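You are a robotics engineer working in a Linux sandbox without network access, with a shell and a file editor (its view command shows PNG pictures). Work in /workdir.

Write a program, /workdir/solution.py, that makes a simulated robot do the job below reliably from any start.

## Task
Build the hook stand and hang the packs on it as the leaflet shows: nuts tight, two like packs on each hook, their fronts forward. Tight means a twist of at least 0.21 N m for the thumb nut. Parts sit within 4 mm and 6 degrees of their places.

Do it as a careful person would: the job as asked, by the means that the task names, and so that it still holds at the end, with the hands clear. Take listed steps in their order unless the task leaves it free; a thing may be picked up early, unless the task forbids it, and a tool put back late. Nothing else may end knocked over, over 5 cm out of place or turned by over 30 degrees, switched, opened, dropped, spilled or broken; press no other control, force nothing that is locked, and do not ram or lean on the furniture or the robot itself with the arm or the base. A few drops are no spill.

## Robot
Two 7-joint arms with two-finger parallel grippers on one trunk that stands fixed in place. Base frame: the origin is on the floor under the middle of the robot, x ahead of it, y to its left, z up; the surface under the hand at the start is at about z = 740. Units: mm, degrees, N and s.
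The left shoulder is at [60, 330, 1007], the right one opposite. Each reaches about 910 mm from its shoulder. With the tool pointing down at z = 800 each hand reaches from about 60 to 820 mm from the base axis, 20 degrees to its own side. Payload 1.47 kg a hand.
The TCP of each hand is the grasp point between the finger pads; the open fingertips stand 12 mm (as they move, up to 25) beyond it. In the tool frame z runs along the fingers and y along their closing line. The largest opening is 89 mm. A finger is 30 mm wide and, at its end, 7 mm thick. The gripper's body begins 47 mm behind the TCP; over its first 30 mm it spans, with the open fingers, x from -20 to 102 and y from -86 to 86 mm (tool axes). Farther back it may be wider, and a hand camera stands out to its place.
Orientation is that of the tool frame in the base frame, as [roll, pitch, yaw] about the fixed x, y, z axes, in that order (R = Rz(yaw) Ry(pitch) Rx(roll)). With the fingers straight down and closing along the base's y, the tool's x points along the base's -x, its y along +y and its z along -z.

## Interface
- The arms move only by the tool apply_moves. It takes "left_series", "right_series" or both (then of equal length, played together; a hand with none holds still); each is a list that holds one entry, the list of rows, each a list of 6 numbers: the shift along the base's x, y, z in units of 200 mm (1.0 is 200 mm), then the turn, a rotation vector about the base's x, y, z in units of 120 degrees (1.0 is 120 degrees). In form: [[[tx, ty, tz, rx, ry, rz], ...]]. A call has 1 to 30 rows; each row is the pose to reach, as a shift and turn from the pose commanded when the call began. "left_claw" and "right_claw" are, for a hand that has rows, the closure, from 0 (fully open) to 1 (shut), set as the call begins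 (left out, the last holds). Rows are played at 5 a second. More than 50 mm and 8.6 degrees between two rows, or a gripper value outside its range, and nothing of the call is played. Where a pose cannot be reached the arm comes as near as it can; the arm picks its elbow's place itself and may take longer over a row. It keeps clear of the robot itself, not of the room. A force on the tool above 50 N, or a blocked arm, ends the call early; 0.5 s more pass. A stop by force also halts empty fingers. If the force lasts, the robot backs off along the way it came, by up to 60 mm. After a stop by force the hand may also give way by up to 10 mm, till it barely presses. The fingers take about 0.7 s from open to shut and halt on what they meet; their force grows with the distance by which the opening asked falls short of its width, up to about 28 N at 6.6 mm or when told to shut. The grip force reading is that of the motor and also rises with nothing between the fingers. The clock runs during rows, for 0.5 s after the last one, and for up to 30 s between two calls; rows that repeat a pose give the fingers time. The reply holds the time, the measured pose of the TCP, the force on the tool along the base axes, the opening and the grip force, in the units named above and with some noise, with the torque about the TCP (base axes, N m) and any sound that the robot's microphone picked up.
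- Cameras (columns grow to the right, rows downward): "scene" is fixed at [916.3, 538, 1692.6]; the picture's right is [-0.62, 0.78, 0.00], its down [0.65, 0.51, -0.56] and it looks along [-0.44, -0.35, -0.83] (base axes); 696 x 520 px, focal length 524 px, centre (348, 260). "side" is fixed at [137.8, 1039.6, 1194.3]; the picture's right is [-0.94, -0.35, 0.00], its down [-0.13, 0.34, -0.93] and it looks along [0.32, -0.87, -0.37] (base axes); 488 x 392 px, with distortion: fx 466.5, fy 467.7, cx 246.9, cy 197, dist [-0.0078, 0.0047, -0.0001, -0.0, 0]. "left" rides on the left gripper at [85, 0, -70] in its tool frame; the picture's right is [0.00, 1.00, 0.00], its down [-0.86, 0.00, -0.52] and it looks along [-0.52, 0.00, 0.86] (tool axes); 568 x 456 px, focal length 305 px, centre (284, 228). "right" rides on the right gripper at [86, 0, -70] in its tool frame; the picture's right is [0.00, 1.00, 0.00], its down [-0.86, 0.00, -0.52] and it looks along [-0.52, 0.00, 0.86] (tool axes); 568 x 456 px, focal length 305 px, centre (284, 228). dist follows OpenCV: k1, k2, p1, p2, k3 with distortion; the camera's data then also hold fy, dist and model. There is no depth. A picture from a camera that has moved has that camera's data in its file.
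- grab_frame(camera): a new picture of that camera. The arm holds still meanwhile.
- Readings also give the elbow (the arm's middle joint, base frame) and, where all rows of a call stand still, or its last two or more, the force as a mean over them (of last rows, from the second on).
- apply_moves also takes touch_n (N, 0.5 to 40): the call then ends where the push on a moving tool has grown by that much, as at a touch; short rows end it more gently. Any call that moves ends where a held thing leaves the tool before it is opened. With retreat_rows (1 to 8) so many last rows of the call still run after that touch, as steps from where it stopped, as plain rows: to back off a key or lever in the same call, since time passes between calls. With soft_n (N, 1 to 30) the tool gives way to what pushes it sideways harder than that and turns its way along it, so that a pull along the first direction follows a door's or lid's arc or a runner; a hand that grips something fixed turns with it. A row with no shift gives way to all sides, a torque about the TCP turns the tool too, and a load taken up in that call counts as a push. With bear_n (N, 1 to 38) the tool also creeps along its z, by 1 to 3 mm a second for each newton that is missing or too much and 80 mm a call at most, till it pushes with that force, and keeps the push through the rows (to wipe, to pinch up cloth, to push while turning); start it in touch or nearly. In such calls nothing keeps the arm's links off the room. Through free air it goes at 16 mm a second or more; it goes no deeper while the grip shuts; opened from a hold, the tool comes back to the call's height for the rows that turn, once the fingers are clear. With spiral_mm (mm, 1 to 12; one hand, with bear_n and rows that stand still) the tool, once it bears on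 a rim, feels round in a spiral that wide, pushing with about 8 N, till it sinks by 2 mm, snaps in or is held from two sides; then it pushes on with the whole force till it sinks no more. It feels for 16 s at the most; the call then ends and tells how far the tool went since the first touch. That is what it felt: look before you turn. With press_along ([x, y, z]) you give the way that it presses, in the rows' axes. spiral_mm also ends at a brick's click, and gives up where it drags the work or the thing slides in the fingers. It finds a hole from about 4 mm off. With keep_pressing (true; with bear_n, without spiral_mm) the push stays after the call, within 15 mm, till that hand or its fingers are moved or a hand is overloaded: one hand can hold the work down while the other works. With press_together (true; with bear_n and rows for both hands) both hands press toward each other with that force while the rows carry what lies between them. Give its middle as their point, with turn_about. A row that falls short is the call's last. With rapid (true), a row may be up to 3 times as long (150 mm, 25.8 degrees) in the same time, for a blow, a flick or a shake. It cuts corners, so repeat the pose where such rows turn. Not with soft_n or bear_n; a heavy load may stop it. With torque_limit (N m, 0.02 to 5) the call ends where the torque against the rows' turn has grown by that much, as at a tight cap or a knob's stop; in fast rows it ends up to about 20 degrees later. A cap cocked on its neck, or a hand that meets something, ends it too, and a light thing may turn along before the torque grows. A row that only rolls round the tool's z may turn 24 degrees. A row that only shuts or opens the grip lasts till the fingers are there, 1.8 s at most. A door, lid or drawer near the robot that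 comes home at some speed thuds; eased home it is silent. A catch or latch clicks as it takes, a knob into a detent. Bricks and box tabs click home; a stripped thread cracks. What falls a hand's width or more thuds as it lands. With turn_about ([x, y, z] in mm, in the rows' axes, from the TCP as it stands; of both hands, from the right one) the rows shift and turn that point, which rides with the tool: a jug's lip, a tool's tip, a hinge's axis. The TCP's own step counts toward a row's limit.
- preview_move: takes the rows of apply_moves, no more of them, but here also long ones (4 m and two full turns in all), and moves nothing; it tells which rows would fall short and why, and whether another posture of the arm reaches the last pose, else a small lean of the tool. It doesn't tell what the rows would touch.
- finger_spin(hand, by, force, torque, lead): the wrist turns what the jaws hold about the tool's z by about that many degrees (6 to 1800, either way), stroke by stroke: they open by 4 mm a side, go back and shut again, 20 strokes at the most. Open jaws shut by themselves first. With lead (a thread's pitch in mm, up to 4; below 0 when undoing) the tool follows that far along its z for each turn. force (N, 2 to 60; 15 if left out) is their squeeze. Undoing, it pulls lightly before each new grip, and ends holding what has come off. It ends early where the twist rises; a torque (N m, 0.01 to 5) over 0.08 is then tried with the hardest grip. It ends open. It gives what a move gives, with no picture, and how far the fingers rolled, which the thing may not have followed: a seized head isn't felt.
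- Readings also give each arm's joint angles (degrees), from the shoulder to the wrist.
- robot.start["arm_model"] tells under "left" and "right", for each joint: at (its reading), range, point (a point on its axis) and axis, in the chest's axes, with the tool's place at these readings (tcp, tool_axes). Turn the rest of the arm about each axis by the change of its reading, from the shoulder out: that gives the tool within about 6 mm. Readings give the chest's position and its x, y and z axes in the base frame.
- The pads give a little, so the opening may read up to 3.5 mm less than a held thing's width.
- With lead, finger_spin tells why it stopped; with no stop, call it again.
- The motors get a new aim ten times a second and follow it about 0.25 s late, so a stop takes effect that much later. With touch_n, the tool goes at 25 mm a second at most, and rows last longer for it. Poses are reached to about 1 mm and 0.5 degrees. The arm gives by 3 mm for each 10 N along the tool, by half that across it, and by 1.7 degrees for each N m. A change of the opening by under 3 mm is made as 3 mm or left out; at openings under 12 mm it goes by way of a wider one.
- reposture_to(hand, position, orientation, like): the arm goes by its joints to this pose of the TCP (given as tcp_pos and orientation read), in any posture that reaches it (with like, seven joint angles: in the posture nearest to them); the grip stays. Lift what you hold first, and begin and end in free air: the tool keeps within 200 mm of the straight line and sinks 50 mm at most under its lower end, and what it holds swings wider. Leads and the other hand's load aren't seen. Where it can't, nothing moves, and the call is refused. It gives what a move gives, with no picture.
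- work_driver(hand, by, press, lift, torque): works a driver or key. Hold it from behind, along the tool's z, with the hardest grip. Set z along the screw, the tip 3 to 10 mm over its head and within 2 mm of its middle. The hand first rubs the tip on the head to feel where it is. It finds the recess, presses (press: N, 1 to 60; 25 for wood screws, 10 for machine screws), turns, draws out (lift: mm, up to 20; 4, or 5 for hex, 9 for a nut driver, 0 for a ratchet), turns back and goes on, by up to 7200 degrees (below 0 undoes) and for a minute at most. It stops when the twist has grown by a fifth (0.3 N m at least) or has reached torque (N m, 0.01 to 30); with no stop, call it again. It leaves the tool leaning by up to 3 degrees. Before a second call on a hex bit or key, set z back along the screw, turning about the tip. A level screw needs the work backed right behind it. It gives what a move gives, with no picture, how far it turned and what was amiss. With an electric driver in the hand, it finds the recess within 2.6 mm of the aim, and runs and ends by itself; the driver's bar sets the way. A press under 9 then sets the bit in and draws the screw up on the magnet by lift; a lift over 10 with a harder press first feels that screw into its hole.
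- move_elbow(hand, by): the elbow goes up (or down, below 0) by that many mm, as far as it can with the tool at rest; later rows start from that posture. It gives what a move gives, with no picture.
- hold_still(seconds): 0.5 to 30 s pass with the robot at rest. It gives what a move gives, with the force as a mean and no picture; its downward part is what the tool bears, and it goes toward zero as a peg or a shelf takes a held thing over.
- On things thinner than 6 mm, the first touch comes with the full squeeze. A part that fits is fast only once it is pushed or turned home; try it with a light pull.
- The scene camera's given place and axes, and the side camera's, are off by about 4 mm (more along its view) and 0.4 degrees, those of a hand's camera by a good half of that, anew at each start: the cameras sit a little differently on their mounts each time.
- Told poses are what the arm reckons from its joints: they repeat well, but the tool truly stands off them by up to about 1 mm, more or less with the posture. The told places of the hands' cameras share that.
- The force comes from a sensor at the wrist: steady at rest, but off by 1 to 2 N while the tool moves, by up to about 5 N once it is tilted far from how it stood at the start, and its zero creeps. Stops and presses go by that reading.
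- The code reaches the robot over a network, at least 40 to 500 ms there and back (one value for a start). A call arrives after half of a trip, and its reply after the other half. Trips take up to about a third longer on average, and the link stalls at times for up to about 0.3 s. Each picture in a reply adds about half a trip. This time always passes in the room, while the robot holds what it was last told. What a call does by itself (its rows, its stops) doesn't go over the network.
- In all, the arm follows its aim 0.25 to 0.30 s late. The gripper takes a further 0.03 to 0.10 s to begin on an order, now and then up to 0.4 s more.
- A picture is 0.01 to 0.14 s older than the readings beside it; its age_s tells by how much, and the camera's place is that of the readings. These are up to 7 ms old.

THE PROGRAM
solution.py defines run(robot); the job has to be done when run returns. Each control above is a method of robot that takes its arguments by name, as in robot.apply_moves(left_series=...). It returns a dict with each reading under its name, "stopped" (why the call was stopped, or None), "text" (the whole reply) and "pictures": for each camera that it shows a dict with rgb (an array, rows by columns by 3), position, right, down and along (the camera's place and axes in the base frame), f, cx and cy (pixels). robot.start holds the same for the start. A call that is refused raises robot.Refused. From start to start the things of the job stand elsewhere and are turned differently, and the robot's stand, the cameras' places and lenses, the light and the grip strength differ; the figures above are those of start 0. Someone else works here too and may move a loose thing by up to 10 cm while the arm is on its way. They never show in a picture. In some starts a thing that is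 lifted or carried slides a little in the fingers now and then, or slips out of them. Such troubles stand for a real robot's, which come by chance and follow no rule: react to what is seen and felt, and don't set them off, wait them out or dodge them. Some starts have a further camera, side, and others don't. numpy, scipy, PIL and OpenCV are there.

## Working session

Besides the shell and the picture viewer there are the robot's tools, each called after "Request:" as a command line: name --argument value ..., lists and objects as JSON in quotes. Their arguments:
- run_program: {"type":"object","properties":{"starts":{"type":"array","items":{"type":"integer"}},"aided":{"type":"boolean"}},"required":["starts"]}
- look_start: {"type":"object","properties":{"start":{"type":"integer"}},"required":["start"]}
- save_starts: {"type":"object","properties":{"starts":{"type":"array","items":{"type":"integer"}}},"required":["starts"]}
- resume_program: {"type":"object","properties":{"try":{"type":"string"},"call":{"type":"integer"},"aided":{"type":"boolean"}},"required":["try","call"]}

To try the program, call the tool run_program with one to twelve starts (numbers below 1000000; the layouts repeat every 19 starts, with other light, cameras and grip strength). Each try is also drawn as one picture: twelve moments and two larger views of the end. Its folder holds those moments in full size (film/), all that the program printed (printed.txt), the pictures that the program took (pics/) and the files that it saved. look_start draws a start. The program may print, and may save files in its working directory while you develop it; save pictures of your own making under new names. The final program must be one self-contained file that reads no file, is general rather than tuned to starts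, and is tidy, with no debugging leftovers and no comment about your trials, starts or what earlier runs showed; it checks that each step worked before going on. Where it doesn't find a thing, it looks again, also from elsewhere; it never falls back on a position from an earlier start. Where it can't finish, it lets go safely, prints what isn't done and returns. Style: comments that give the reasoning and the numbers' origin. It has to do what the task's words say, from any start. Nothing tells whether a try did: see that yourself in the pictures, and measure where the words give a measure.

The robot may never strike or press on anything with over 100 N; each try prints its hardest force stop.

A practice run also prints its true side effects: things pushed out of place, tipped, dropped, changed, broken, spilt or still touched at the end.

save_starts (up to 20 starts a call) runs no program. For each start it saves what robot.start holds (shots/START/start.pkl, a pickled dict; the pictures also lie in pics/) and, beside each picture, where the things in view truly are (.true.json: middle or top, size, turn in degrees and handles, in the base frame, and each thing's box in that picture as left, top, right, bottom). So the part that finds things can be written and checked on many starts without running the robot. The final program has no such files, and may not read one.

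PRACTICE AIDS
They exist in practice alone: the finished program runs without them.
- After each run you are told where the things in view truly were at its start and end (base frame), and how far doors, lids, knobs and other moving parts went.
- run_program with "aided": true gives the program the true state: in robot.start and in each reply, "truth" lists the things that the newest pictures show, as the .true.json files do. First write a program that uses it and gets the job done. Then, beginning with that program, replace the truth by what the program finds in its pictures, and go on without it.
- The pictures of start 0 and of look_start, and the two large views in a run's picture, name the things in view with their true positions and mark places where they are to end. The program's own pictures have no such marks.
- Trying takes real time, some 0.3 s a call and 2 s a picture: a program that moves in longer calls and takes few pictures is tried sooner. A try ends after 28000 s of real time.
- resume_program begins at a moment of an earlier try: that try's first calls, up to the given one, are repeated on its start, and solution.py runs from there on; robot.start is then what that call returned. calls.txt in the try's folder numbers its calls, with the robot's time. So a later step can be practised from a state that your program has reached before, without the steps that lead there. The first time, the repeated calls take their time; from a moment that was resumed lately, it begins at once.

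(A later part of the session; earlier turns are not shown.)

```bash
cd /workdir && sed -n 261,630p src/f_plan.py
```

```text
    def __init__(self, T, spare=0.0):
        self.T, self.spare = T, spare

    def poses(self):
        return [shifted(self.T, 30 * EZ), shifted(self.T, self.spare * EZ)]


def way_down(x, y, *heights):
    return [pose((x, y, z)) for z in heights]


def pack_way(row, lean):
    """The middle of the hole follows the wire, and sinks till the hole's rim lies on it. The pack comes leaning back.

    It hangs with its foot 1.2 degrees back; that and the hook's sag put its middle 1.5 mm behind the hole's aim.
    """
    on_wire = np.array([0, row - 1.5, np.interp(row - 1.5, WIRE[::-1, 1], WIRE[::-1, 2])])
    holes = [WIRE[2] + (0, -23, 1), WIRE[2] + (0, -4, 1), WIRE[2], WIRE[1], on_wire, on_wire - (HOLE_R - WIRE_R) * EZ]
    leans = -lean * np.array([1, 0.7, 0.6, 0.4, 0, 0]) + (0, 0, 0, 0, 1.2, 1.2)
    return [pose(p, turn(EX, a)) @ pose(-PACK_HOLE * EZ) for p, a in zip(holes, leans)]


def sagged(T):
    """The pose of a hook that bears a pack: it has tipped over the bar's front edge."""
    return turned(T, turn(T[:3, 0], SAG - np.degrees(np.arcsin(T[2, 1]))), carry(T, (0, -7.9, SADDLE_ROOF)))


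def leaflet_steps(base):
    """The slots in the leaflet's order: base, posts, bar, nuts, hooks, back row, front row."""
    ground = Slot('base', 'base', 'green', [], [])
    ground.thing, base.slot, base.placed = base, ground, True
    posts = [Slot(f'{side} post', 'post', 'grey', [ground], way_down(x, SOCKET_Y, SOCKET_TOP + 14, PLATE), slack=10)
             for side, x in (('left', -SOCKET_X), ('right', SOCKET_X))]
    # A bar that was lying on its side is brought with the hand level.
    bar = Slot('crossbar', 'bar', 'green', posts, way_down(0, 0, POST_TOP + 14, POST_SHOULDER), slack=5, steepest=90)
    # The thread takes the nut 5 to 7 mm over the bar; beside the stud it would stop at 11.5.
    nuts = [Slot(post.name.replace('post', 'nut'), 'nut', 'dark', [post], way_down(0, 0, POST_TOP + 14, POST_SHOULDER + BAR_TOP),
                 slack=9.3, steepest=4) for post in posts]
    hooks = [Slot(f'hook {i + 1}', 'hook', 'dark', [bar], way_down(x, 0, BAR_TOP + 17, BAR_TOP - SADDLE_ROOF))
             for i, x in enumerate(HOOK_X)]
    # Where the wires point away from the robot, the arm only reaches round their tips with the hand leaning toward it.
    lean = 16 * max(-base.T[0, 1], 0)
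    packs = [Slot(f'{name} {colour} pack', 'pack', colour, [hook], pack_way(row, lean), slack=3.0)
             for name, row in zip(('back', 'front'), ROWS) for colour, hook in zip(COLOURS, hooks)]
    bar.later += nuts
    for back, front in zip(packs, packs[len(hooks):]):
        back.later.append(front)
    return posts + [bar] + nuts + hooks + packs


# ---------------------------------------------------------------- grips

class Grip:
    """A way to hold a thing: G is the tool's pose in its frame."""

    def __init__(self, G, width, cost=0.0):
        self.G, self.width, self.cost = G, width, cost


class Grips:
    """All ways to hold one kind of thing, and the ways (best first) to lay it on the table between two grips.

    A family of grips is (points between the pads, the closing line, the width, {(offset, reach): cost}, a further cost).
    The fingers come from any side of the closing line; their ends reach so far past the point, and stand off it sideways.
    Only sure grips put a part in its place; makeshift ones get it out of a corner or turn it over.
    """

    def __init__(self, kind, stations, sure, makeshift):
        self.kind, self.stations, self.all, self.sure = kind, stations, [], 0
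        for families, step in ((sure, 7.5), (makeshift, 15.0)):
            self.sure = len(self.all)
            for (points, axis, width, holds, extra), a, side in itertools.product(families, np.arange(0, 360, step), (1, -1)):
                y, z = side * axis, turn(axis, a) @ (EY if axis is EZ else -EZ)
                R = np.c_[np.cross(y, z), y, z]
                self.all += [Grip(pose(point + R @ (offset, 0, reach - fingertip(width)), R), width, cost + extra)
                             for point, ((offset, reach), cost) in itertools.product(points, holds.items())]
        self.along = np.array([g.G[:3, 2] for g in self.all])
        self.corners = np.array([carry(g.G, hand_shape(g.width + 7)[0].V) for g in self.all], np.float32)
        self.costs = np.array([g.cost for g in self.all])
        self.answers = {}

    def leaning(self, T, steepest):
        """For each twin of the pose and each grip, the cost of the hand's lean; inf if it is too steep or in the table."""
        costs = []
        for S in (T @ S for S in self.kind.alike):
            tilt = np.degrees(np.arccos(np.clip(-self.along @ S[2, :3], -1, 1)))
            free = tilt < steepest + 1
            free[free] = (self.corners[free] @ S[2, :3]).min(1) + S[2, 3] > TABLE + SNUG
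            costs.append(np.where(free, 0.12 * tilt + 0.001 * tilt ** 2, np.inf))
        return np.array(costs)

    def fits(self, grip):
        """Whether the fingers get there without meeting the rest of the thing."""
        if grip not in self.answers:
            self.answers[grip] = all(gap(hand_shape(grip.width + spare)[0], backed(grip.G, back), self.kind.shape, np.eye(4), 2) > 1.3
                                     for spare, back in ((4, 0), (16, 0), (10, 15), (10, 35)))
        return self.answers[grip]


def grid(xs, ys, zs):
    return np.array(list(itertools.product(xs, ys, zs)), float)


def central(costs):
    return {(0, reach): cost for reach, cost in costs.items()}


# The pads' ends and corners reach where a leaning hand cannot go deeper. They always cover 4 mm round the point.
BY_THE_TIPS = {(0, 9): 0, (0, 4): 1.5, (10, 9): 1, (-10, 9): 1, (10, 4): 2.5, (-10, 4): 2.5}
# A bar on its ribs falls on its side once it is tipped by over 30 degrees.
TIPPING_OVER = turn(EX, 135)
# Hanging packs are 14 mm apart, so only the fingers' thin last 13 mm may go between them, and hardly open there.
GRIPS = {g.kind: g for g in (
    Grips(KINDS['post'], [lying(EX)],
          [([(0, 0, 110)], EX, 16, central({12: 0}), 0), (grid([0], (-4, 4), (118, 88)), EX, 16, BY_THE_TIPS, 3)],
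          [(grid([0], (-4, 4), (8, 35, 62)), EX, 16, BY_THE_TIPS, 6)]),
    Grips(KINDS['bar'], [lying(EZ), lying(EY), TIPPING_OVER, lying(-EZ)],
          [([(0, 0, 10)], EY, 16, central({6.5: 0, 2: 2}), 0), (grid([18.5], (-3, 3), [12.1]), EZ, 24.2, BY_THE_TIPS, 3)],
          [(grid((0, 66), [0], (4, 16)), EY, 16, BY_THE_TIPS, 6), (grid([84.5], (-4, 4), [12.1]), EZ, 24.2, BY_THE_TIPS, 8)]),
    Grips(KINDS['nut'], [lying(EZ), lying(EX), lying(-EZ)],
          [([(0, 0, 11.5)], EY, 27, central({7: 0, 3: 2.5}), 0)],
          [(grid([0], [0], (8.5, 14.5)), EY, 27, BY_THE_TIPS, 3), ([(0, 0, 9)], EZ, NUT_TOP, BY_THE_TIPS, 8)]),
    Grips(KINDS['hook'], [lying(up) for up in (EZ, EX, -EX, -EY, -EZ)],
          [([(0, 0, 21)], EY, 22.8, central({8.5: 0, 2: 2, -4: 4}), 0), (grid([0], (0, 5.5), [25]), EX, 19.8, central({12: 0, 5: 1, 0: 3}), 3)],
          [(grid((-6, 6), [0], (5, 16, 27.5)), EY, 22.8, BY_THE_TIPS, 5), (grid([0], (-7, 7), [27]), EX, 19.8, BY_THE_TIPS, 5),
           (grid([0], (-10, 10), (5, 15)), EX, 19.8, BY_THE_TIPS, 8)]
          + [([(0, -30, 6.9), (0, -56, 7.8)], axis, 2 * WIRE_R, BY_THE_TIPS, 10) for axis in (EX, EZ)]),
    Grips(KINDS['pack'], [lying(up) for up in (EZ, EY, -EY, EX, -EX)],
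          [([(0, -5, 64.5)], EX, 51.8, central({10: 0, 5: 0.5, 3: 3}), 0), ([(0, -9, 64.5)], EX, 51.8, central({5: 1}), 0),
           ([(0, 0, 50)], EX, 51.8, central({5: 3, -4: 5}), 0), ([(0, 0, 45)], EY, 21.8, central({10: 3, 0: 5}), 0)],
          [(grid([0], (-6, 6), (8, 36, 64)), EX, 51.8, BY_THE_TIPS, 6), (grid((-20, 20), [0], (8, 36, 64)), EY, 21.8, BY_THE_TIPS, 6)]))}


class Leg:
    """One arm takes a thing with one grip and brings it to a goal."""

    def __init__(self, arm, thing, grip, goal, take, give):
        self.arm, self.thing, self.grip, self.goal = arm, thing, grip, goal
        take_cost, self.before, self.wide, self.hover, self.away = take
        give_cost, self.after, self.release = give
        self.cost = grip.cost + take_cost + give_cost + (0 if goal.mates else 0.5 * goal.spare)


def cheapest(legs):
    return min(filter(None, legs), key=lambda leg: leg.cost, default=None)


class Planner:
    """Ways to move one thing. Costs are roughly seconds, with more for leaning, tight or awkward grips."""

    def __init__(self, world, thing, arm_costs, failures):
        self.world, self.thing, self.kind, self.arm_costs, self.failures = world, thing, thing.kind, arm_costs, failures
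        self.grips, self.answers = GRIPS[thing.kind], {}

    def once(self, key, work):
        if key not in self.answers:
            self.answers[key] = work()
        return self.answers[key]

    def leaning(self, place):
        """Grips.leaning at a pose or a goal. Slots, and a hook that is caught in the rail, need a sure grip."""
        T, steepest, sure = (place, STEEPEST, False) if isinstance(place, np.ndarray) else (place.poses()[-1], place.steepest, place.mates)
        if place is self.thing.T and self.world.caught(self.thing):
            steepest, sure = 15, True
        costs = self.once((T[2].round(3).tobytes(), steepest), lambda: self.grips.leaning(T, steepest))
        return np.where(np.arange(costs.shape[1]) < self.grips.sure, costs, np.inf) if sure else costs

    def room(self, opening, poses):
        return self.world.hand_room(opening, poses, [self.thing], 6.0)

    def postures(self, arm, grip, poses, leaning, spares):
        """(cost, twin) for each of the part's like turns in which the hand has room, and the arm reaches all these poses."""
        found = []
        for i in np.flatnonzero(np.isfinite(leaning)):
            cost, tools = leaning[i], [T @ self.kind.alike[i] @ grip.G for T in poses]
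            if len(found) < 4 and all(self.once((tools[-1].tobytes(), spare), lambda: self.room(grip.width + spare, tools[-1:])) >= SNUG
                                      for spare in spares):
                for tool in tools:
                    q = arm.joints.solve(tool)
                    if q is None or self.world.arm_room(arm, q) < 0:
                        break
                    cost += (0.12 * max(abs(q[6]) - 135, 0) + 0.004 * abs(q[6]) + 0.15 * max(60 - q[3], 0)) / len(poses)
                    cost += 5 * sum(a is arm and np.all(np.less(apart(F, tool), (60, 20))) for a, F in self.failures)
                else:
                    found.append((cost, self.kind.alike[i]))
        return sorted(found, key=lambda f: f[0])

    def take(self, arm, grip, T, leaning):
        """(cost, twin, opening, hover distance, the hand's first steps with the thing) for taking it at T, or None."""
        slot = self.thing.slot if T is self.thing.T else None
        for cost, S in self.postures(arm, grip, [T], leaning, (7, 0))[:4]:
            tool = T @ S @ grip.G
            # A part leaves its slot the way it came. A thing under the hooks is drawn out low.
            exits = ([(HOVER, [P[:3, 3] - T[:3, 3] for P in slot.poses()[-2::-1]])] if slot else [(HOVER, [42 * EZ])]
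                     + [(130, [8 * EZ, 8 * EZ - far * unit(tool[:3, 2] * (1, 1, 0))]) for far in (60, 130) if tool[2, 2] > -0.95])
            spares = [(6, 0)] if slot and self.kind.shape is PACK else [(16, 0), (10, 1.5), (7, 3)]
            for (hover, away), (spare, tight) in itertools.product(exits, spares):
                out = line([tool] + [shifted(tool, d) for d in away], 15)
                if not (slot or self.once((T.tobytes(), np.round(away).tobytes()), lambda: self.comes_out(T, away))):
                    continue
                room = min(self.room(grip.width + spare, line([backed(tool, hover + 15), tool], 15)), self.room(grip.width, out))
                if room >= SNUG and all(arm.joints.solve(P, 6) is not None for P in (backed(tool, hover), out[-1])) and self.grips.fits(grip):
                    return cost + tight + 0.8 * (6 - room) + 0.02 * norm(away[-1][:2]), S, grip.width + spare, hover, away
        return None

    def comes_out(self, T, away):
        """Whether the thing is free after these steps, with nothing over it, and meets nothing on the level part of them."""
        steps = [shifted(T, d) for d in away]
        above = [shifted(steps[-1], z * EZ) for z in range(0, 101, 20)]
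        return (self.world.gap(self.kind.shape, above, [self.thing], 6) > 2
                and self.world.gap(self.kind.shape, line(steps, 10), [self.thing], 6) > -1)

    def give(self, arm, grip, goal, leaning):
        """(cost, twin, opening) for bringing the thing to the goal and letting go, or None."""
        poses = goal.poses()
        built = [t for t in self.world.things if t.slot and goal.mates] + [self.thing]
        if self.once(goal, lambda: self.world.gap(self.kind.shape, poses, built, 25)) < (2 if goal.mates else 25):
            return None
        for cost, S in self.postures(arm, grip, [poses[0], poses[-1]], leaning, (0,))[:4]:
            tools = [P @ S @ grip.G for P in poses]
            room = self.room(grip.width, line(tools[::-1], 15) + tools[-1:])
            if room < SNUG or arm.joints.solve(backed(tools[-1], HOVER), 6) is None or not self.grips.fits(grip):
                continue
            for spare, tight in [(4.5, 0.5)] if goal.mates and self.kind.shape is PACK else [(12, 0), (6.5, 0.5)]:
                out = self.room(grip.width + spare, line([backed(tools[-1], HOVER + 15), tools[-1]], 15))
                if min(room, out) >= (SNUG if tight else min(room, 5)):
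                    return cost + tight + 0.8 * (6 - min(room, out)), S, grip.width + spare
        return None

    def ask(self, arm, i, place, leaning):
        """take at a pose or give at a goal, worked out once only."""
        question, key = (self.take, place.tobytes()) if isinstance(place, np.ndarray) else (self.give, place)
        return self.once((arm, i, key), lambda: question(arm, self.grips.all[i], place, leaning[:, i]))

    def possible(self, place):
        """Whether any grip takes the thing at this pose, or gives it at this goal."""
        leaning = self.leaning(place)
        costs = leaning.min(0) + self.grips.costs
        return any(self.ask(arm, i, place, leaning) for i in np.argsort(costs)[:np.isfinite(costs).sum()] for arm in self.arm_costs)

    def leg(self, T, goal):
        """The cheapest leg from the pose T to the goal, or None."""
        here, there, end = self.leaning(T), self.leaning(goal), goal.poses()[-1]
        least = self.grips.costs + here.min(0) + there.min(0)
        arms = [arm for arm in self.arm_costs if self.nearby(arm, T) and self.nearby(arm, end)]
        options = [(least[i] + self.arm_costs[arm], i, arm) for i in np.flatnonzero(np.isfinite(least)) for arm in arms]
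        # What will be asked again comes first: the present pose, or else the slot. Any one spot is not worth a long search.
        questions = [(T, here), (goal, there)][::-1 if T is not self.thing.T and goal.mates else 1]
        best, patience = None, np.inf if T is self.thing.T and goal.mates else 40
        for cost, i, arm in sorted(options, key=lambda o: o[0]):
            if patience <= 0 or (best and cost > best.cost - 1):
                break
            if self.ask(arm, i, *questions[0]):
                patience -= 1
                if self.ask(arm, i, *questions[1]):
                    leg = Leg(arm, self.thing, self.grips.all[i], goal, self.ask(arm, i, T, here), self.ask(arm, i, goal, there))
                    leg.cost += self.arm_costs[arm]
                    best = cheapest([best, leg])
        return best

    @staticmethod
    def nearby(arm, T):
        return norm((T[:3, 3] - arm.joints.shoulder)[:2]) < 960 and arm.side * T[1, 3] > -330

    def spots(self, xy, R):
        """The thing lying at xy in this way, at all headings that differ."""
        for yaw in range(0, 360 // len(self.kind.alike) if abs(R[2, 2]) > 0.99 else 360, 30):
            T = self.kind.resting(turn(EZ, yaw) @ R, xy, TABLE)
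            if self.world.table.distance(carry(T, self.kind.shape.V)).max() < -25:
                yield Spot(T)

    def legs_to(self, T, xy, R):
        turning = angle(T[2, :3], R[2]) > 45
        return filter(None, (self.leg(T, Spot(spot.T, spare)) for spot in self.spots(xy, R) for spare in (0, 6)[:1 + turning]))

    def detour(self, slot):
        """A leg to a spot from which the slot can be reached; or else to one from which a better way of lying can."""
        thing, stations = self.thing, self.grips.stations
        for rank, R in enumerate(stations):
            found = []
            near = [thing.middle, (480, 0, TABLE) if rank else slot.poses()[0][:3, 3]]
            for n, xy in enumerate(itertools.islice(self.world.spots(thing, near), 4 if rank else 12)):
                for first in sorted(self.legs_to(thing.T, xy, R), key=lambda leg: leg.cost)[:3 if rank else 12]:
                    onward = (leg for better in stations[:rank] for leg in self.legs_to(first.goal.T, xy, better))
                    second = first if R is TIPPING_OVER else self.leg(first.goal.T, slot) or next(onward, None)
                    found += [(first.cost + second.cost + n, first)] if second else []
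                if found and (n or rank):
                    break
            if found:
                return min(found, key=lambda f: f[0])[1]
        return None

    def first_leg(self, slot):
        """The next leg toward the slot, or None."""
        return (self.leg(self.thing.T, slot) or self.detour(slot)) if self.possible(slot) and self.possible(self.thing.T) else None

    def aside(self, shun):
        """A leg to a free spot away from these points, where the thing lies as well as it can."""
        places = list(itertools.islice(self.world.spots(self.thing, [self.thing.middle], shun), 6))
        legs = (cheapest(self.legs_to(self.thing.T, xy, R)) for R in self.grips.stations for xy in places)
        return next(filter(None, legs), None)

    def flat_tops(self):
        """Points on the thing's top with 8 mm of level surface round them."""
        span, origin = np.arange(-self.kind.radius, self.kind.radius + 8, 4) - 4, self.thing.middle + 2000 * EZ
        rays = grid(span, span, [-2000])
        P = origin + np.minimum(self.kind.shape.entry(self.thing.T, origin, rays), 2)[:, None] * rays
        z = P[:, 2].reshape(len(span), -1)
        return P[((ndimage.maximum_filter(z, 3) - ndimage.minimum_filter(z, 3) < 3) & (z > TABLE + 10)).ravel()]

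    def strokes(self):
        """(cost, shift) for the straight slides that leave more room round the thing for a hand, best first."""
        thing, world = self.thing, self.world

        def cramped(d):
            P = thing.middle + d + np.outer((25, 70, 130), EZ)
            room = np.min([t.shape.distance(carry(inv(t.T), P)) for t in world.known(thing) if t.shape not in (BASE, BOARD)], 0)
            far = min(norm((P[0] - arm.joints.shoulder)[:2]) for arm in self.arm_costs) - 650
            return np.maximum(80 - room, 0).mean() + max(far, 0) + max(world.table.distance(P[0]) + 60, 0)

        raised = shifted(thing.T, 2 * EZ)
        least = min(world.gap(thing.shape, [raised], [thing]), 1) - 0.7
        shifts = [far * turn(EZ, a)[:, 0] for a in range(0, 360, 15) for far in (30, 60, 110)]
        return sorted(((0.5 * cramped(d) + 0.02 * norm(d), d) for d in shifts if cramped(d) < cramped(0 * EZ) - 5
                       and world.gap(thing.shape, line([raised, shifted(raised, d)], 8), [thing]) > least), key=lambda s: s[0])

    def drag(self):
        """A leg in which the shut fingertips press on the thing and draw it into the open; they need less room than a grip."""
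        thing, tops, strokes, best = self.thing, self.flat_tops(), self.strokes(), None
        if not (len(tops) and strokes):
            return None
        corners = grid((-15, 15), (-7, 7), [fingertip(0)])
        for tilt, bearing, roll, bold in itertools.product((0, 15, 30, 45, 60, 70), range(0, 360, 20), range(0, 360, 45), (0, 0.5, 2)):
            R = turn(EZ, bearing) @ turn(EY, tilt) @ tool_axes(roll)
            # The hand comes from this bearing. It presses on the middle if it can, and else on the near edge.
            toward = tops - thing.middle
            point = tops[np.argmin(norm(toward[:, :2]) - bold * toward @ turn(EZ, bearing)[:, 0] * 2)]
            heights = corners @ R[2]
            tool = pose(point - R @ corners[heights < heights.min() + 1].mean(0), R)
            over, cost = shifted(tool, 12 * EZ), 0.12 * tilt + 0.1 * norm((point - thing.middle)[:2])
            coming = line([backed(over, 130), over], 15)
            if (best and cost + strokes[0][0] > best.cost - 1) or self.room(0, [tool]) < 3 or self.world.hand_room(0, coming[::-1], (), 4) < 3:
                continue
            for arm, (more, d) in itertools.product(self.arm_costs, strokes[:20]):
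                total, ends = cost + more + self.arm_costs[arm], [coming[0], tool, shifted(tool, d), shifted(coming[4], d)]
                total += 5 * sum(a is arm and np.all(np.less(apart(F, tool), (60, 20))) for a, F in self.failures)
                if (best is None or total < best.cost) and all(self.reaches(arm, T) for T in ends) and self.room(0, line(ends[1:], 12)) >= 3:
                    best = Leg(arm, thing, Grip(inv(thing.T) @ tool, 0), Spot(shifted(thing.T, d)), (total, np.eye(4), 0, 115, [d]), (0, np.eye(4), 0))
        return best

    def reaches(self, arm, T):
        q = self.once((arm, T.tobytes()), lambda: arm.joints.solve(T, 6))
        return q is not None and self.world.arm_room(arm, q) > 0

    def lay_down(self, arm):
        """A leg to a free spot for the thing as the arm now holds it."""
        grip = Grip(arm.load.G, arm.load.width)
        self.grips.answers[grip] = True
        for xy in self.world.spots(self.thing, [self.thing.middle]):
            legs = []
            for rank, R in enumerate(self.grips.stations + self.kind.rests):
                for spot in self.spots(xy, R):
                    tilts = np.array([angle((spot.T @ S @ grip.G)[:3, 2], -EZ) for S in self.kind.alike])
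                    give = self.give(arm, grip, spot, np.where(tilts < STEEPEST, 0.12 * tilts + 6 * rank, np.inf))
                    legs += [Leg(arm, self.thing, grip, spot, (0,) * 5, give)] if give else []
            if legs:
                return cheapest(legs)
        return None
```

```bash
cd /workdir && cat src/g_scout.py
```

```text
# ---------------------------------------------------------------- getting about, and keeping track of the things

# x, y and spin of the left hand, high over its half of the table; the right one mirrors them.
# The camera looks along the spin, so each place is seen from several sides.
SURVEY = ((330, 170, 0), (560, 170, 10), (650, 350, 80), (400, 370, 90), (670, 370, 180),
          (450, 420, 180), (400, 470, 270), (680, 370, 270), (620, 100, 270), (400, 100, 270))
SURVEY_Z = 1050                  # the easel's top is at 1015
CLOSE, WIDE = (190, 240, 300), (300, 360)
FOUND = 0.22                     # a true match has a quality over 0.3, a false one under 0.2
SEEN = 0.35                      # the share of a shape's edges is over 0.5 where it is, and under 0.3 where not
SEATED = (3, 3, 2, 2, 2, 4)      # how a part may sit off its slot
SETTLED = (1, 1, 1, 0.1, 0.1, 0.4)


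def close_shape(thing):
    return NEAR_HOOK if thing.shape is HOOK else thing.shape


class Scout:
    """Moves one arm at a time, while the other is parked, and keeps the world true to the pictures."""

    def __init__(self, robot):
        self.arms = [Arm(robot, 'left'), Arm(robot, 'right')]
        self.world, self.active, self.lost, self.base, self.slots = World(), None, [], None, []

    def wake(self):
        """Brings both arms from any posture into the one that the routes are planned for."""
        for arm in self.arms:
            arm.move(shifted(arm.aim, (min(0, 500 - arm.aim[0, 3]), 0, max(0, 1080 - arm.aim[2, 3]))), pace=45)
        waiting = [arm for arm in self.arms if not arm.reposture(arm.parking)]
        if not all(arm.reposture(arm.parking) for arm in waiting):
            raise Trouble('an arm cannot leave its first posture')

    def park(self):
        if self.active:
            self.go(self.active, self.active.parking, OPEN)
            self.active = None

    def go(self, arm, goal, opening=None):
        if arm is not self.active:
            self.park()
            self.active = arm
        if opening is not None and abs(opening - arm.opening) < 1.5:
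            opening = None
        at_once = opening is not None and self.world.hand_room(opening, [arm.aim]) > 6
        if arm.joints.solve(goal, 4) is None:
            raise Trouble(f'the {arm.name} arm does not reach there')
        for attempt in range(3):
            rows = Router(self.world, arm, goal, max(opening, arm.opening) if at_once else arm.opening).rows()
            if rows and arm.follow(rows, opening if at_once else None):
                break
            if rows and arm.stopped:
                raise Trouble(f'the {arm.name} arm met something on its way')
            if attempt == 2 or (attempt == 1 and not rows):
                raise Trouble(f'the {arm.name} arm finds no way')
            if attempt == 1 or not rows:
                self.unwind(arm)
        if opening is not None and not at_once:
            arm.grip(opening)

    def unwind(self, arm):
        """Rises into free air and takes the usual posture again."""
        u = arm.joints.polar(arm.aim, arm.q)
        usual = arm.joints.unpolar(np.r_[450, u[1], 1120, np.clip(u[3], -130, 130), 0, 0])
        rows = Router(self.world, arm, usual, arm.opening).rows()
        if rows:
            arm.follow(line([arm.aim, *rows], 25, 4.3))
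        if self.world.clearance(arm, arm.aim, arm.opening)[1] > 150:
            arm.reposture(usual)

    def look_at(self, arm, thing, distances=CLOSE, count=2, then=None, earlier=()):
        views = list(earlier)
        for i in range(count):
            T = self.world.lookout(arm, thing, distances, views, then if i == count - 1 else None)
            if T is None:
                raise Trouble(f'the {arm.name} arm cannot look at the {thing}')
            self.go(arm, T, None if arm.load else OPEN)
            views.append(arm.look())
        return views

    # ---- finding

    def survey(self, offset=0):
        """Pictures of the whole table. A later survey takes them from other places."""
        views = []
        for arm in sorted(self.arms, key=lambda a: a is not self.active):
            for x, y, spin in SURVEY:
                T = pose((x - offset, arm.side * (y + offset), SURVEY_Z), tool_axes(arm.side * (spin - offset / 2)))
                if arm.joints.solve(T, 6) is not None:
                    self.go(arm, T, OPEN)
                    views.append(arm.look())
            if arm.camera.table is None:
                arm.camera.table = table_colour([v for v in views if v.camera is arm.camera])
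        if self.world.table is None:
            self.world.table = table_outline(views)
        return views

    def all(self, name):
        return [t for t in self.world.things if t.kind.name == name]

    def missing(self, name, colour):
        return STOCK[name, colour] - sum(t.colour == colour for t in self.all(name))

    def on_table(self, point, colour):
        """A pack may lie with its light end over the edge. The edge itself looks like a dark or grey thing."""
        return self.world.table.distance(point) < (25 if colour in COLOURS else -6)

    def in_the_open(self, point):
        return all(t.shape.distance(carry(inv(t.T), point)) > 0 for t in self.world.things if t.shape in (EASEL, PACK))

    def by_the_stand(self, point):
        return BASE.distance(carry(inv(self.base.T), point)) < 60

    def find_base(self, views):
        """The base comes first: its edges tell how the cameras sit on the hands, and only then do the pictures agree."""
        for _, base in find(['base'], 'green', views, self.world, lambda p: self.on_table(p, 'green')):
            if all(self.calibrated(arm, base, views) for arm in self.arms):
                self.base = base
                self.world.things.append(base)
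                return

    def waiting(self, kind, colour):
        """The first empty slot for such a part, if its mates are there."""
        slots = [s for s in self.slots if s.kind is kind and s.colour == colour and not s.thing]
        return [s for s in slots[:1] if all(m.thing for m in s.mates)]

    def claim(self, thing):
        """A part that is on the way into its slot, upright, counts as being in it."""
        for slot in self.waiting(thing.kind, thing.colour):
            if not thing.slot and tilt_of(thing.T) < 30 and min(thing.kind.differ(thing.T, P)[0] for P in line(slot.poses(), 3)) < 12:
                thing.slot, thing.placed, slot.thing = slot, False, thing

    def candidates(self, name, colour, views, floor, anyhow):
        """(quality, thing) for whatever may be such a thing. A part may have fallen into its slot; posts come in holders."""
        seeds = [P for slot in self.waiting(KINDS[name], colour) for P in line(slot.poses(), 12) if not floor]
        if name == 'post':
            seeds += [t.T @ pose((x, 0, BOARD_TOP)) for t in self.all('board') for x in (-HOLDER_X, HOLDER_X)]
            return [] if floor else find_posts(views, self.world, seeds)
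        where = self.by_the_stand if floor else lambda p: self.on_table(p, colour) and self.in_the_open(p)
        # Hooks and nuts have one colour, so each dark place is tried as both.
        return find(['hook', 'nut'] if colour == 'dark' else [name], colour, views, self.world, where, floor, anyhow, seeds)

    def take_stock(self, views, anyhow=0):
        """Seeks whatever is missing in these pictures: on the ground, and then, once there is one, on the stand."""
        things = self.world.things
        floors = [0] + [ON_STAND for bar in self.all('bar') if bar.slot]
        for floor, (name, colour) in itertools.product(floors, STOCK):
            for quality, thing in self.candidates(name, colour, views, floor, anyhow) if self.missing(name, colour) else ():
                new = all(norm(t.middle - thing.middle) > 16 for t in things if t.kind.loose)
                if quality > FOUND and new and self.on_table(thing.middle, colour) and self.missing(thing.kind.name, colour):
                    if name == 'base':
                        self.shift_stand(thing.T)
                    things.append(self.base if name == 'base' else thing)
                    self.claim(thing)
                if not self.missing(name, colour):
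                    break
        self.lost = [t for t in self.lost if self.missing(t.kind.name, t.colour)]

    def lose(self, thing):
        print(f'The {thing} is not where it was.')
        self.world.things.remove(thing)
        self.lost.append(thing)
        if thing.slot and thing.kind.loose:
            thing.slot.thing = None

    def shift_stand(self, T):
        """What is built on the base has gone along with it."""
        for part in self.world.known(self.base):
            if part.slot:
                part.T, part.seen_by = T @ inv(self.base.T) @ part.T, None
        self.base.T = T

    def search(self, thing):
        """Looks round where a lost thing was last, or where it would fall: twice from nearby, then over the whole table."""
        if thing.kind.loose:
            thing.T = shifted(thing.T, (TABLE + 40 - thing.middle[2]) * EZ)
        views = []
        for distances in (WIDE, CLOSE[1:]):
            arm = self.viewer(thing, distances)
            if arm is None:
                break
            views = self.look_at(arm, thing, distances, 3, earlier=views)
            self.watch(views)
            self.take_stock(views, 300)
            if thing not in self.lost:
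                return
        self.take_stock(self.survey(30), 300)
        self.lost = [t for t in self.lost if t is not thing]

    def viewer(self, thing, distances=CLOSE):
        """An arm that can look at the thing, or None: the one at work, unless the thing is far over on the other's side."""
        arms = sorted(self.arms, key=lambda arm: (arm.side * thing.middle[1] < -150, arm is not self.active))
        return next((arm for arm in arms if self.world.lookout(arm, thing, distances, []) is not None), None)

    def watch(self, views, *without):
        """Checks the loose things that the pictures show well. Tells whether they all are where they were."""
        gone = []
        for thing in self.world.known(*without):
            if thing.kind.loose and not thing.slot:
                others, P = self.world.bodies(thing), carry(thing.T, thing.shape.hull[::20])
                good = [v for v in views if norm(v.origin - thing.middle) < 330 and v.sees(P, others, 15).mean() > 0.7]
                if good and fit(thing.shape, thing.T, good, SEATED, others, COARSE[2:])[1] < 0.7 * SEEN:
                    gone.append(thing)
        for thing in gone:
            self.lose(thing)
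        return not gone

    # ---- measuring

    def calibrated(self, arm, base, views):
        """Fits an arm's camera, and the base, to those of the pictures that show the base. Tells whether they agree."""
        others, before = self.world.bodies(base), arm.camera.mount
        views = [v for v in views if v.camera is arm.camera and len(v.edge_points(BASE, base.T, others)) > 80]
        T, share = calibrate(arm.camera, views, base.T, others) if len(views) > 2 else (None, 0)
        if share > 0.6:
            base.T = T
        else:
            arm.camera.mount = before
        return share > 0.6

    def tune(self, arm, earlier):
        """Improves the calibration with close pictures. Earlier ones only help if the base has not been moved since."""
        views, before = self.look_at(arm, self.base, (250, 300), 4), self.base.T
        self.locate(self.base, views)
        if not self.calibrated(arm, self.base, views + (earlier if max(apart(before, self.base.T)) < 3 else [])):
            raise Trouble(f'the {arm.name} camera could not be calibrated')
        self.base.seen_by, arm.camera.tuned = arm, True

    def refit(self, thing, views):
        views = [views[i] for i in best_views(views, thing.middle, thing.kind.radius, self.world.bodies(thing), 6)]
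        if views:
            T, share = settle(thing.kind, thing.T, views, self.world.known(thing), COARSE[2:])
            thing.T = T if share > SEEN else thing.T

    def locate(self, thing, views):
        """Finds a thing that is on the table in close pictures, however it has been turned."""
        known = self.world.known(thing)
        # The base's edges are enough to know it by, and its label may be hidden.
        T, quality = settle(thing.kind, thing.T, views, known, COARSE) if thing is self.base else (None, 0)
        if thing.shape is POST:
            T, quality = next(((t.T, q) for q, t in find_posts(views, self.world, [thing.T], thing) if q > FOUND), (None, 0))
        elif quality < 0.6:
            maps = [evidence(v, thing.colour, known, self.world.table) for v in views]
            for anyhow in (0, 300) if thing.kind.loose else (0,):
                T, quality = match(thing.kind, thing.colour, thing.middle[:2], views, maps, known, floor_of(thing.kind, thing.T), anyhow, [thing.T])
                if quality > 1.8 * FOUND:
                    break
        if quality < FOUND:
            self.lose(thing)
            raise Trouble(f'the {thing} has to be sought')
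        if thing is self.base and max(apart(T, thing.T)) > 2:
            self.shift_stand(T)
        thing.T = T

    def examine(self, arm, thing, then=None):
        """Measures a thing from close by with the arm that is to work on it."""
        distances, slot = (240, 300) if thing.shape in (BASE, BAR) else CLOSE, thing.slot
        views = self.look_at(arm, thing, distances, then=then)
        if not (slot and thing.kind.loose):
            self.locate(thing, views)
        elif not (self.judge(slot, views) and thing.placed):
            # A bad verdict is checked from other sides. The whole stand may have been shifted, too.
            self.examine(arm, self.base)
            views = self.look_at(arm, thing, distances, earlier=views)
            if not (self.judge(slot, views) or slot.pinned):
                self.lose(thing)
                raise Trouble(f'the {slot.name} is not to be seen in its place')
        thing.seen_by = arm
        self.watch(views, thing)

    def remeasure(self, thing, views):
        """Corrects a part that has been measured before. Tells whether nothing speaks against its being there."""
        shape, others = close_shape(thing), self.world.bodies(thing)
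        if sum(len(v.edge_points(shape, thing.T, others)) for v in views) < 30:
            return True
        T, share = fit(shape, thing.T, views, SETTLED if thing.slot else (2, 2, 0.3, 0.3, 0.3, 2), others, COARSE[2:])
        there = share > SEEN and thing.kind.differ(T, thing.T)[0] < 3.5
        thing.T = T if there else thing.T
        return there

    def judge(self, slot, views):
        """Measures the part in a slot, and decides whether it sits as it should. Tells whether it is seen at all."""
        thing = slot.thing
        for mate in slot.mates:
            self.remeasure(mate.thing, views)
        want, others = slot.poses()[-1], self.world.bodies(thing)
        T, share = fit(close_shape(thing), thing.T, views, SEATED, others, COARSE[2:])
        if share < 1.6 * SEEN:
            # It may be turned, and anywhere on its way in that its like does not take up.
            way = [want] + ([] if slot.pinned else line(slot.poses()[::-1], 5))
            fits = [fit(close_shape(thing), P @ pose(R=turn(EZ, a)), views, SEATED, others) for P in way for a in (0, -12, 12, -28, 28)]
            likes = [t.T for t in self.world.known(thing) if t.kind is thing.kind]
            fits = [f for f in fits if f[1] > share + 0.1 and all(thing.kind.differ(f[0], S)[0] > 16 for S in likes)]
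            T, share = max(fits, key=lambda f: f[1], default=(T, share))
        if share < SEEN:
            return False
        # The front of a pack can only be told while no other one shades it.
        if thing.shape is PACK and not slot.pinned and marks_seen(thing.kind, T, thing.colour, views, others) < -0.4:
            T = T @ pose(R=turn(EZ, 180))
        thing.T = min((T @ S for S in thing.kind.alike), key=lambda S: apart(S, want)[1])
        # A new part must leave some of the tolerance for the measuring. One that others hold in has to stay as it is.
        strict = not thing.placed and slot.misfits < 2
        thing.placed = slot.pinned or (slot.fast and slot.within(0.75 if strict else 1 if slot.misfits < 4 else 2.5))
        print('The {} sits {:.1f} mm and {:.1f} degrees off its place.'.format(slot.name, *slot.error()))
        return True
```

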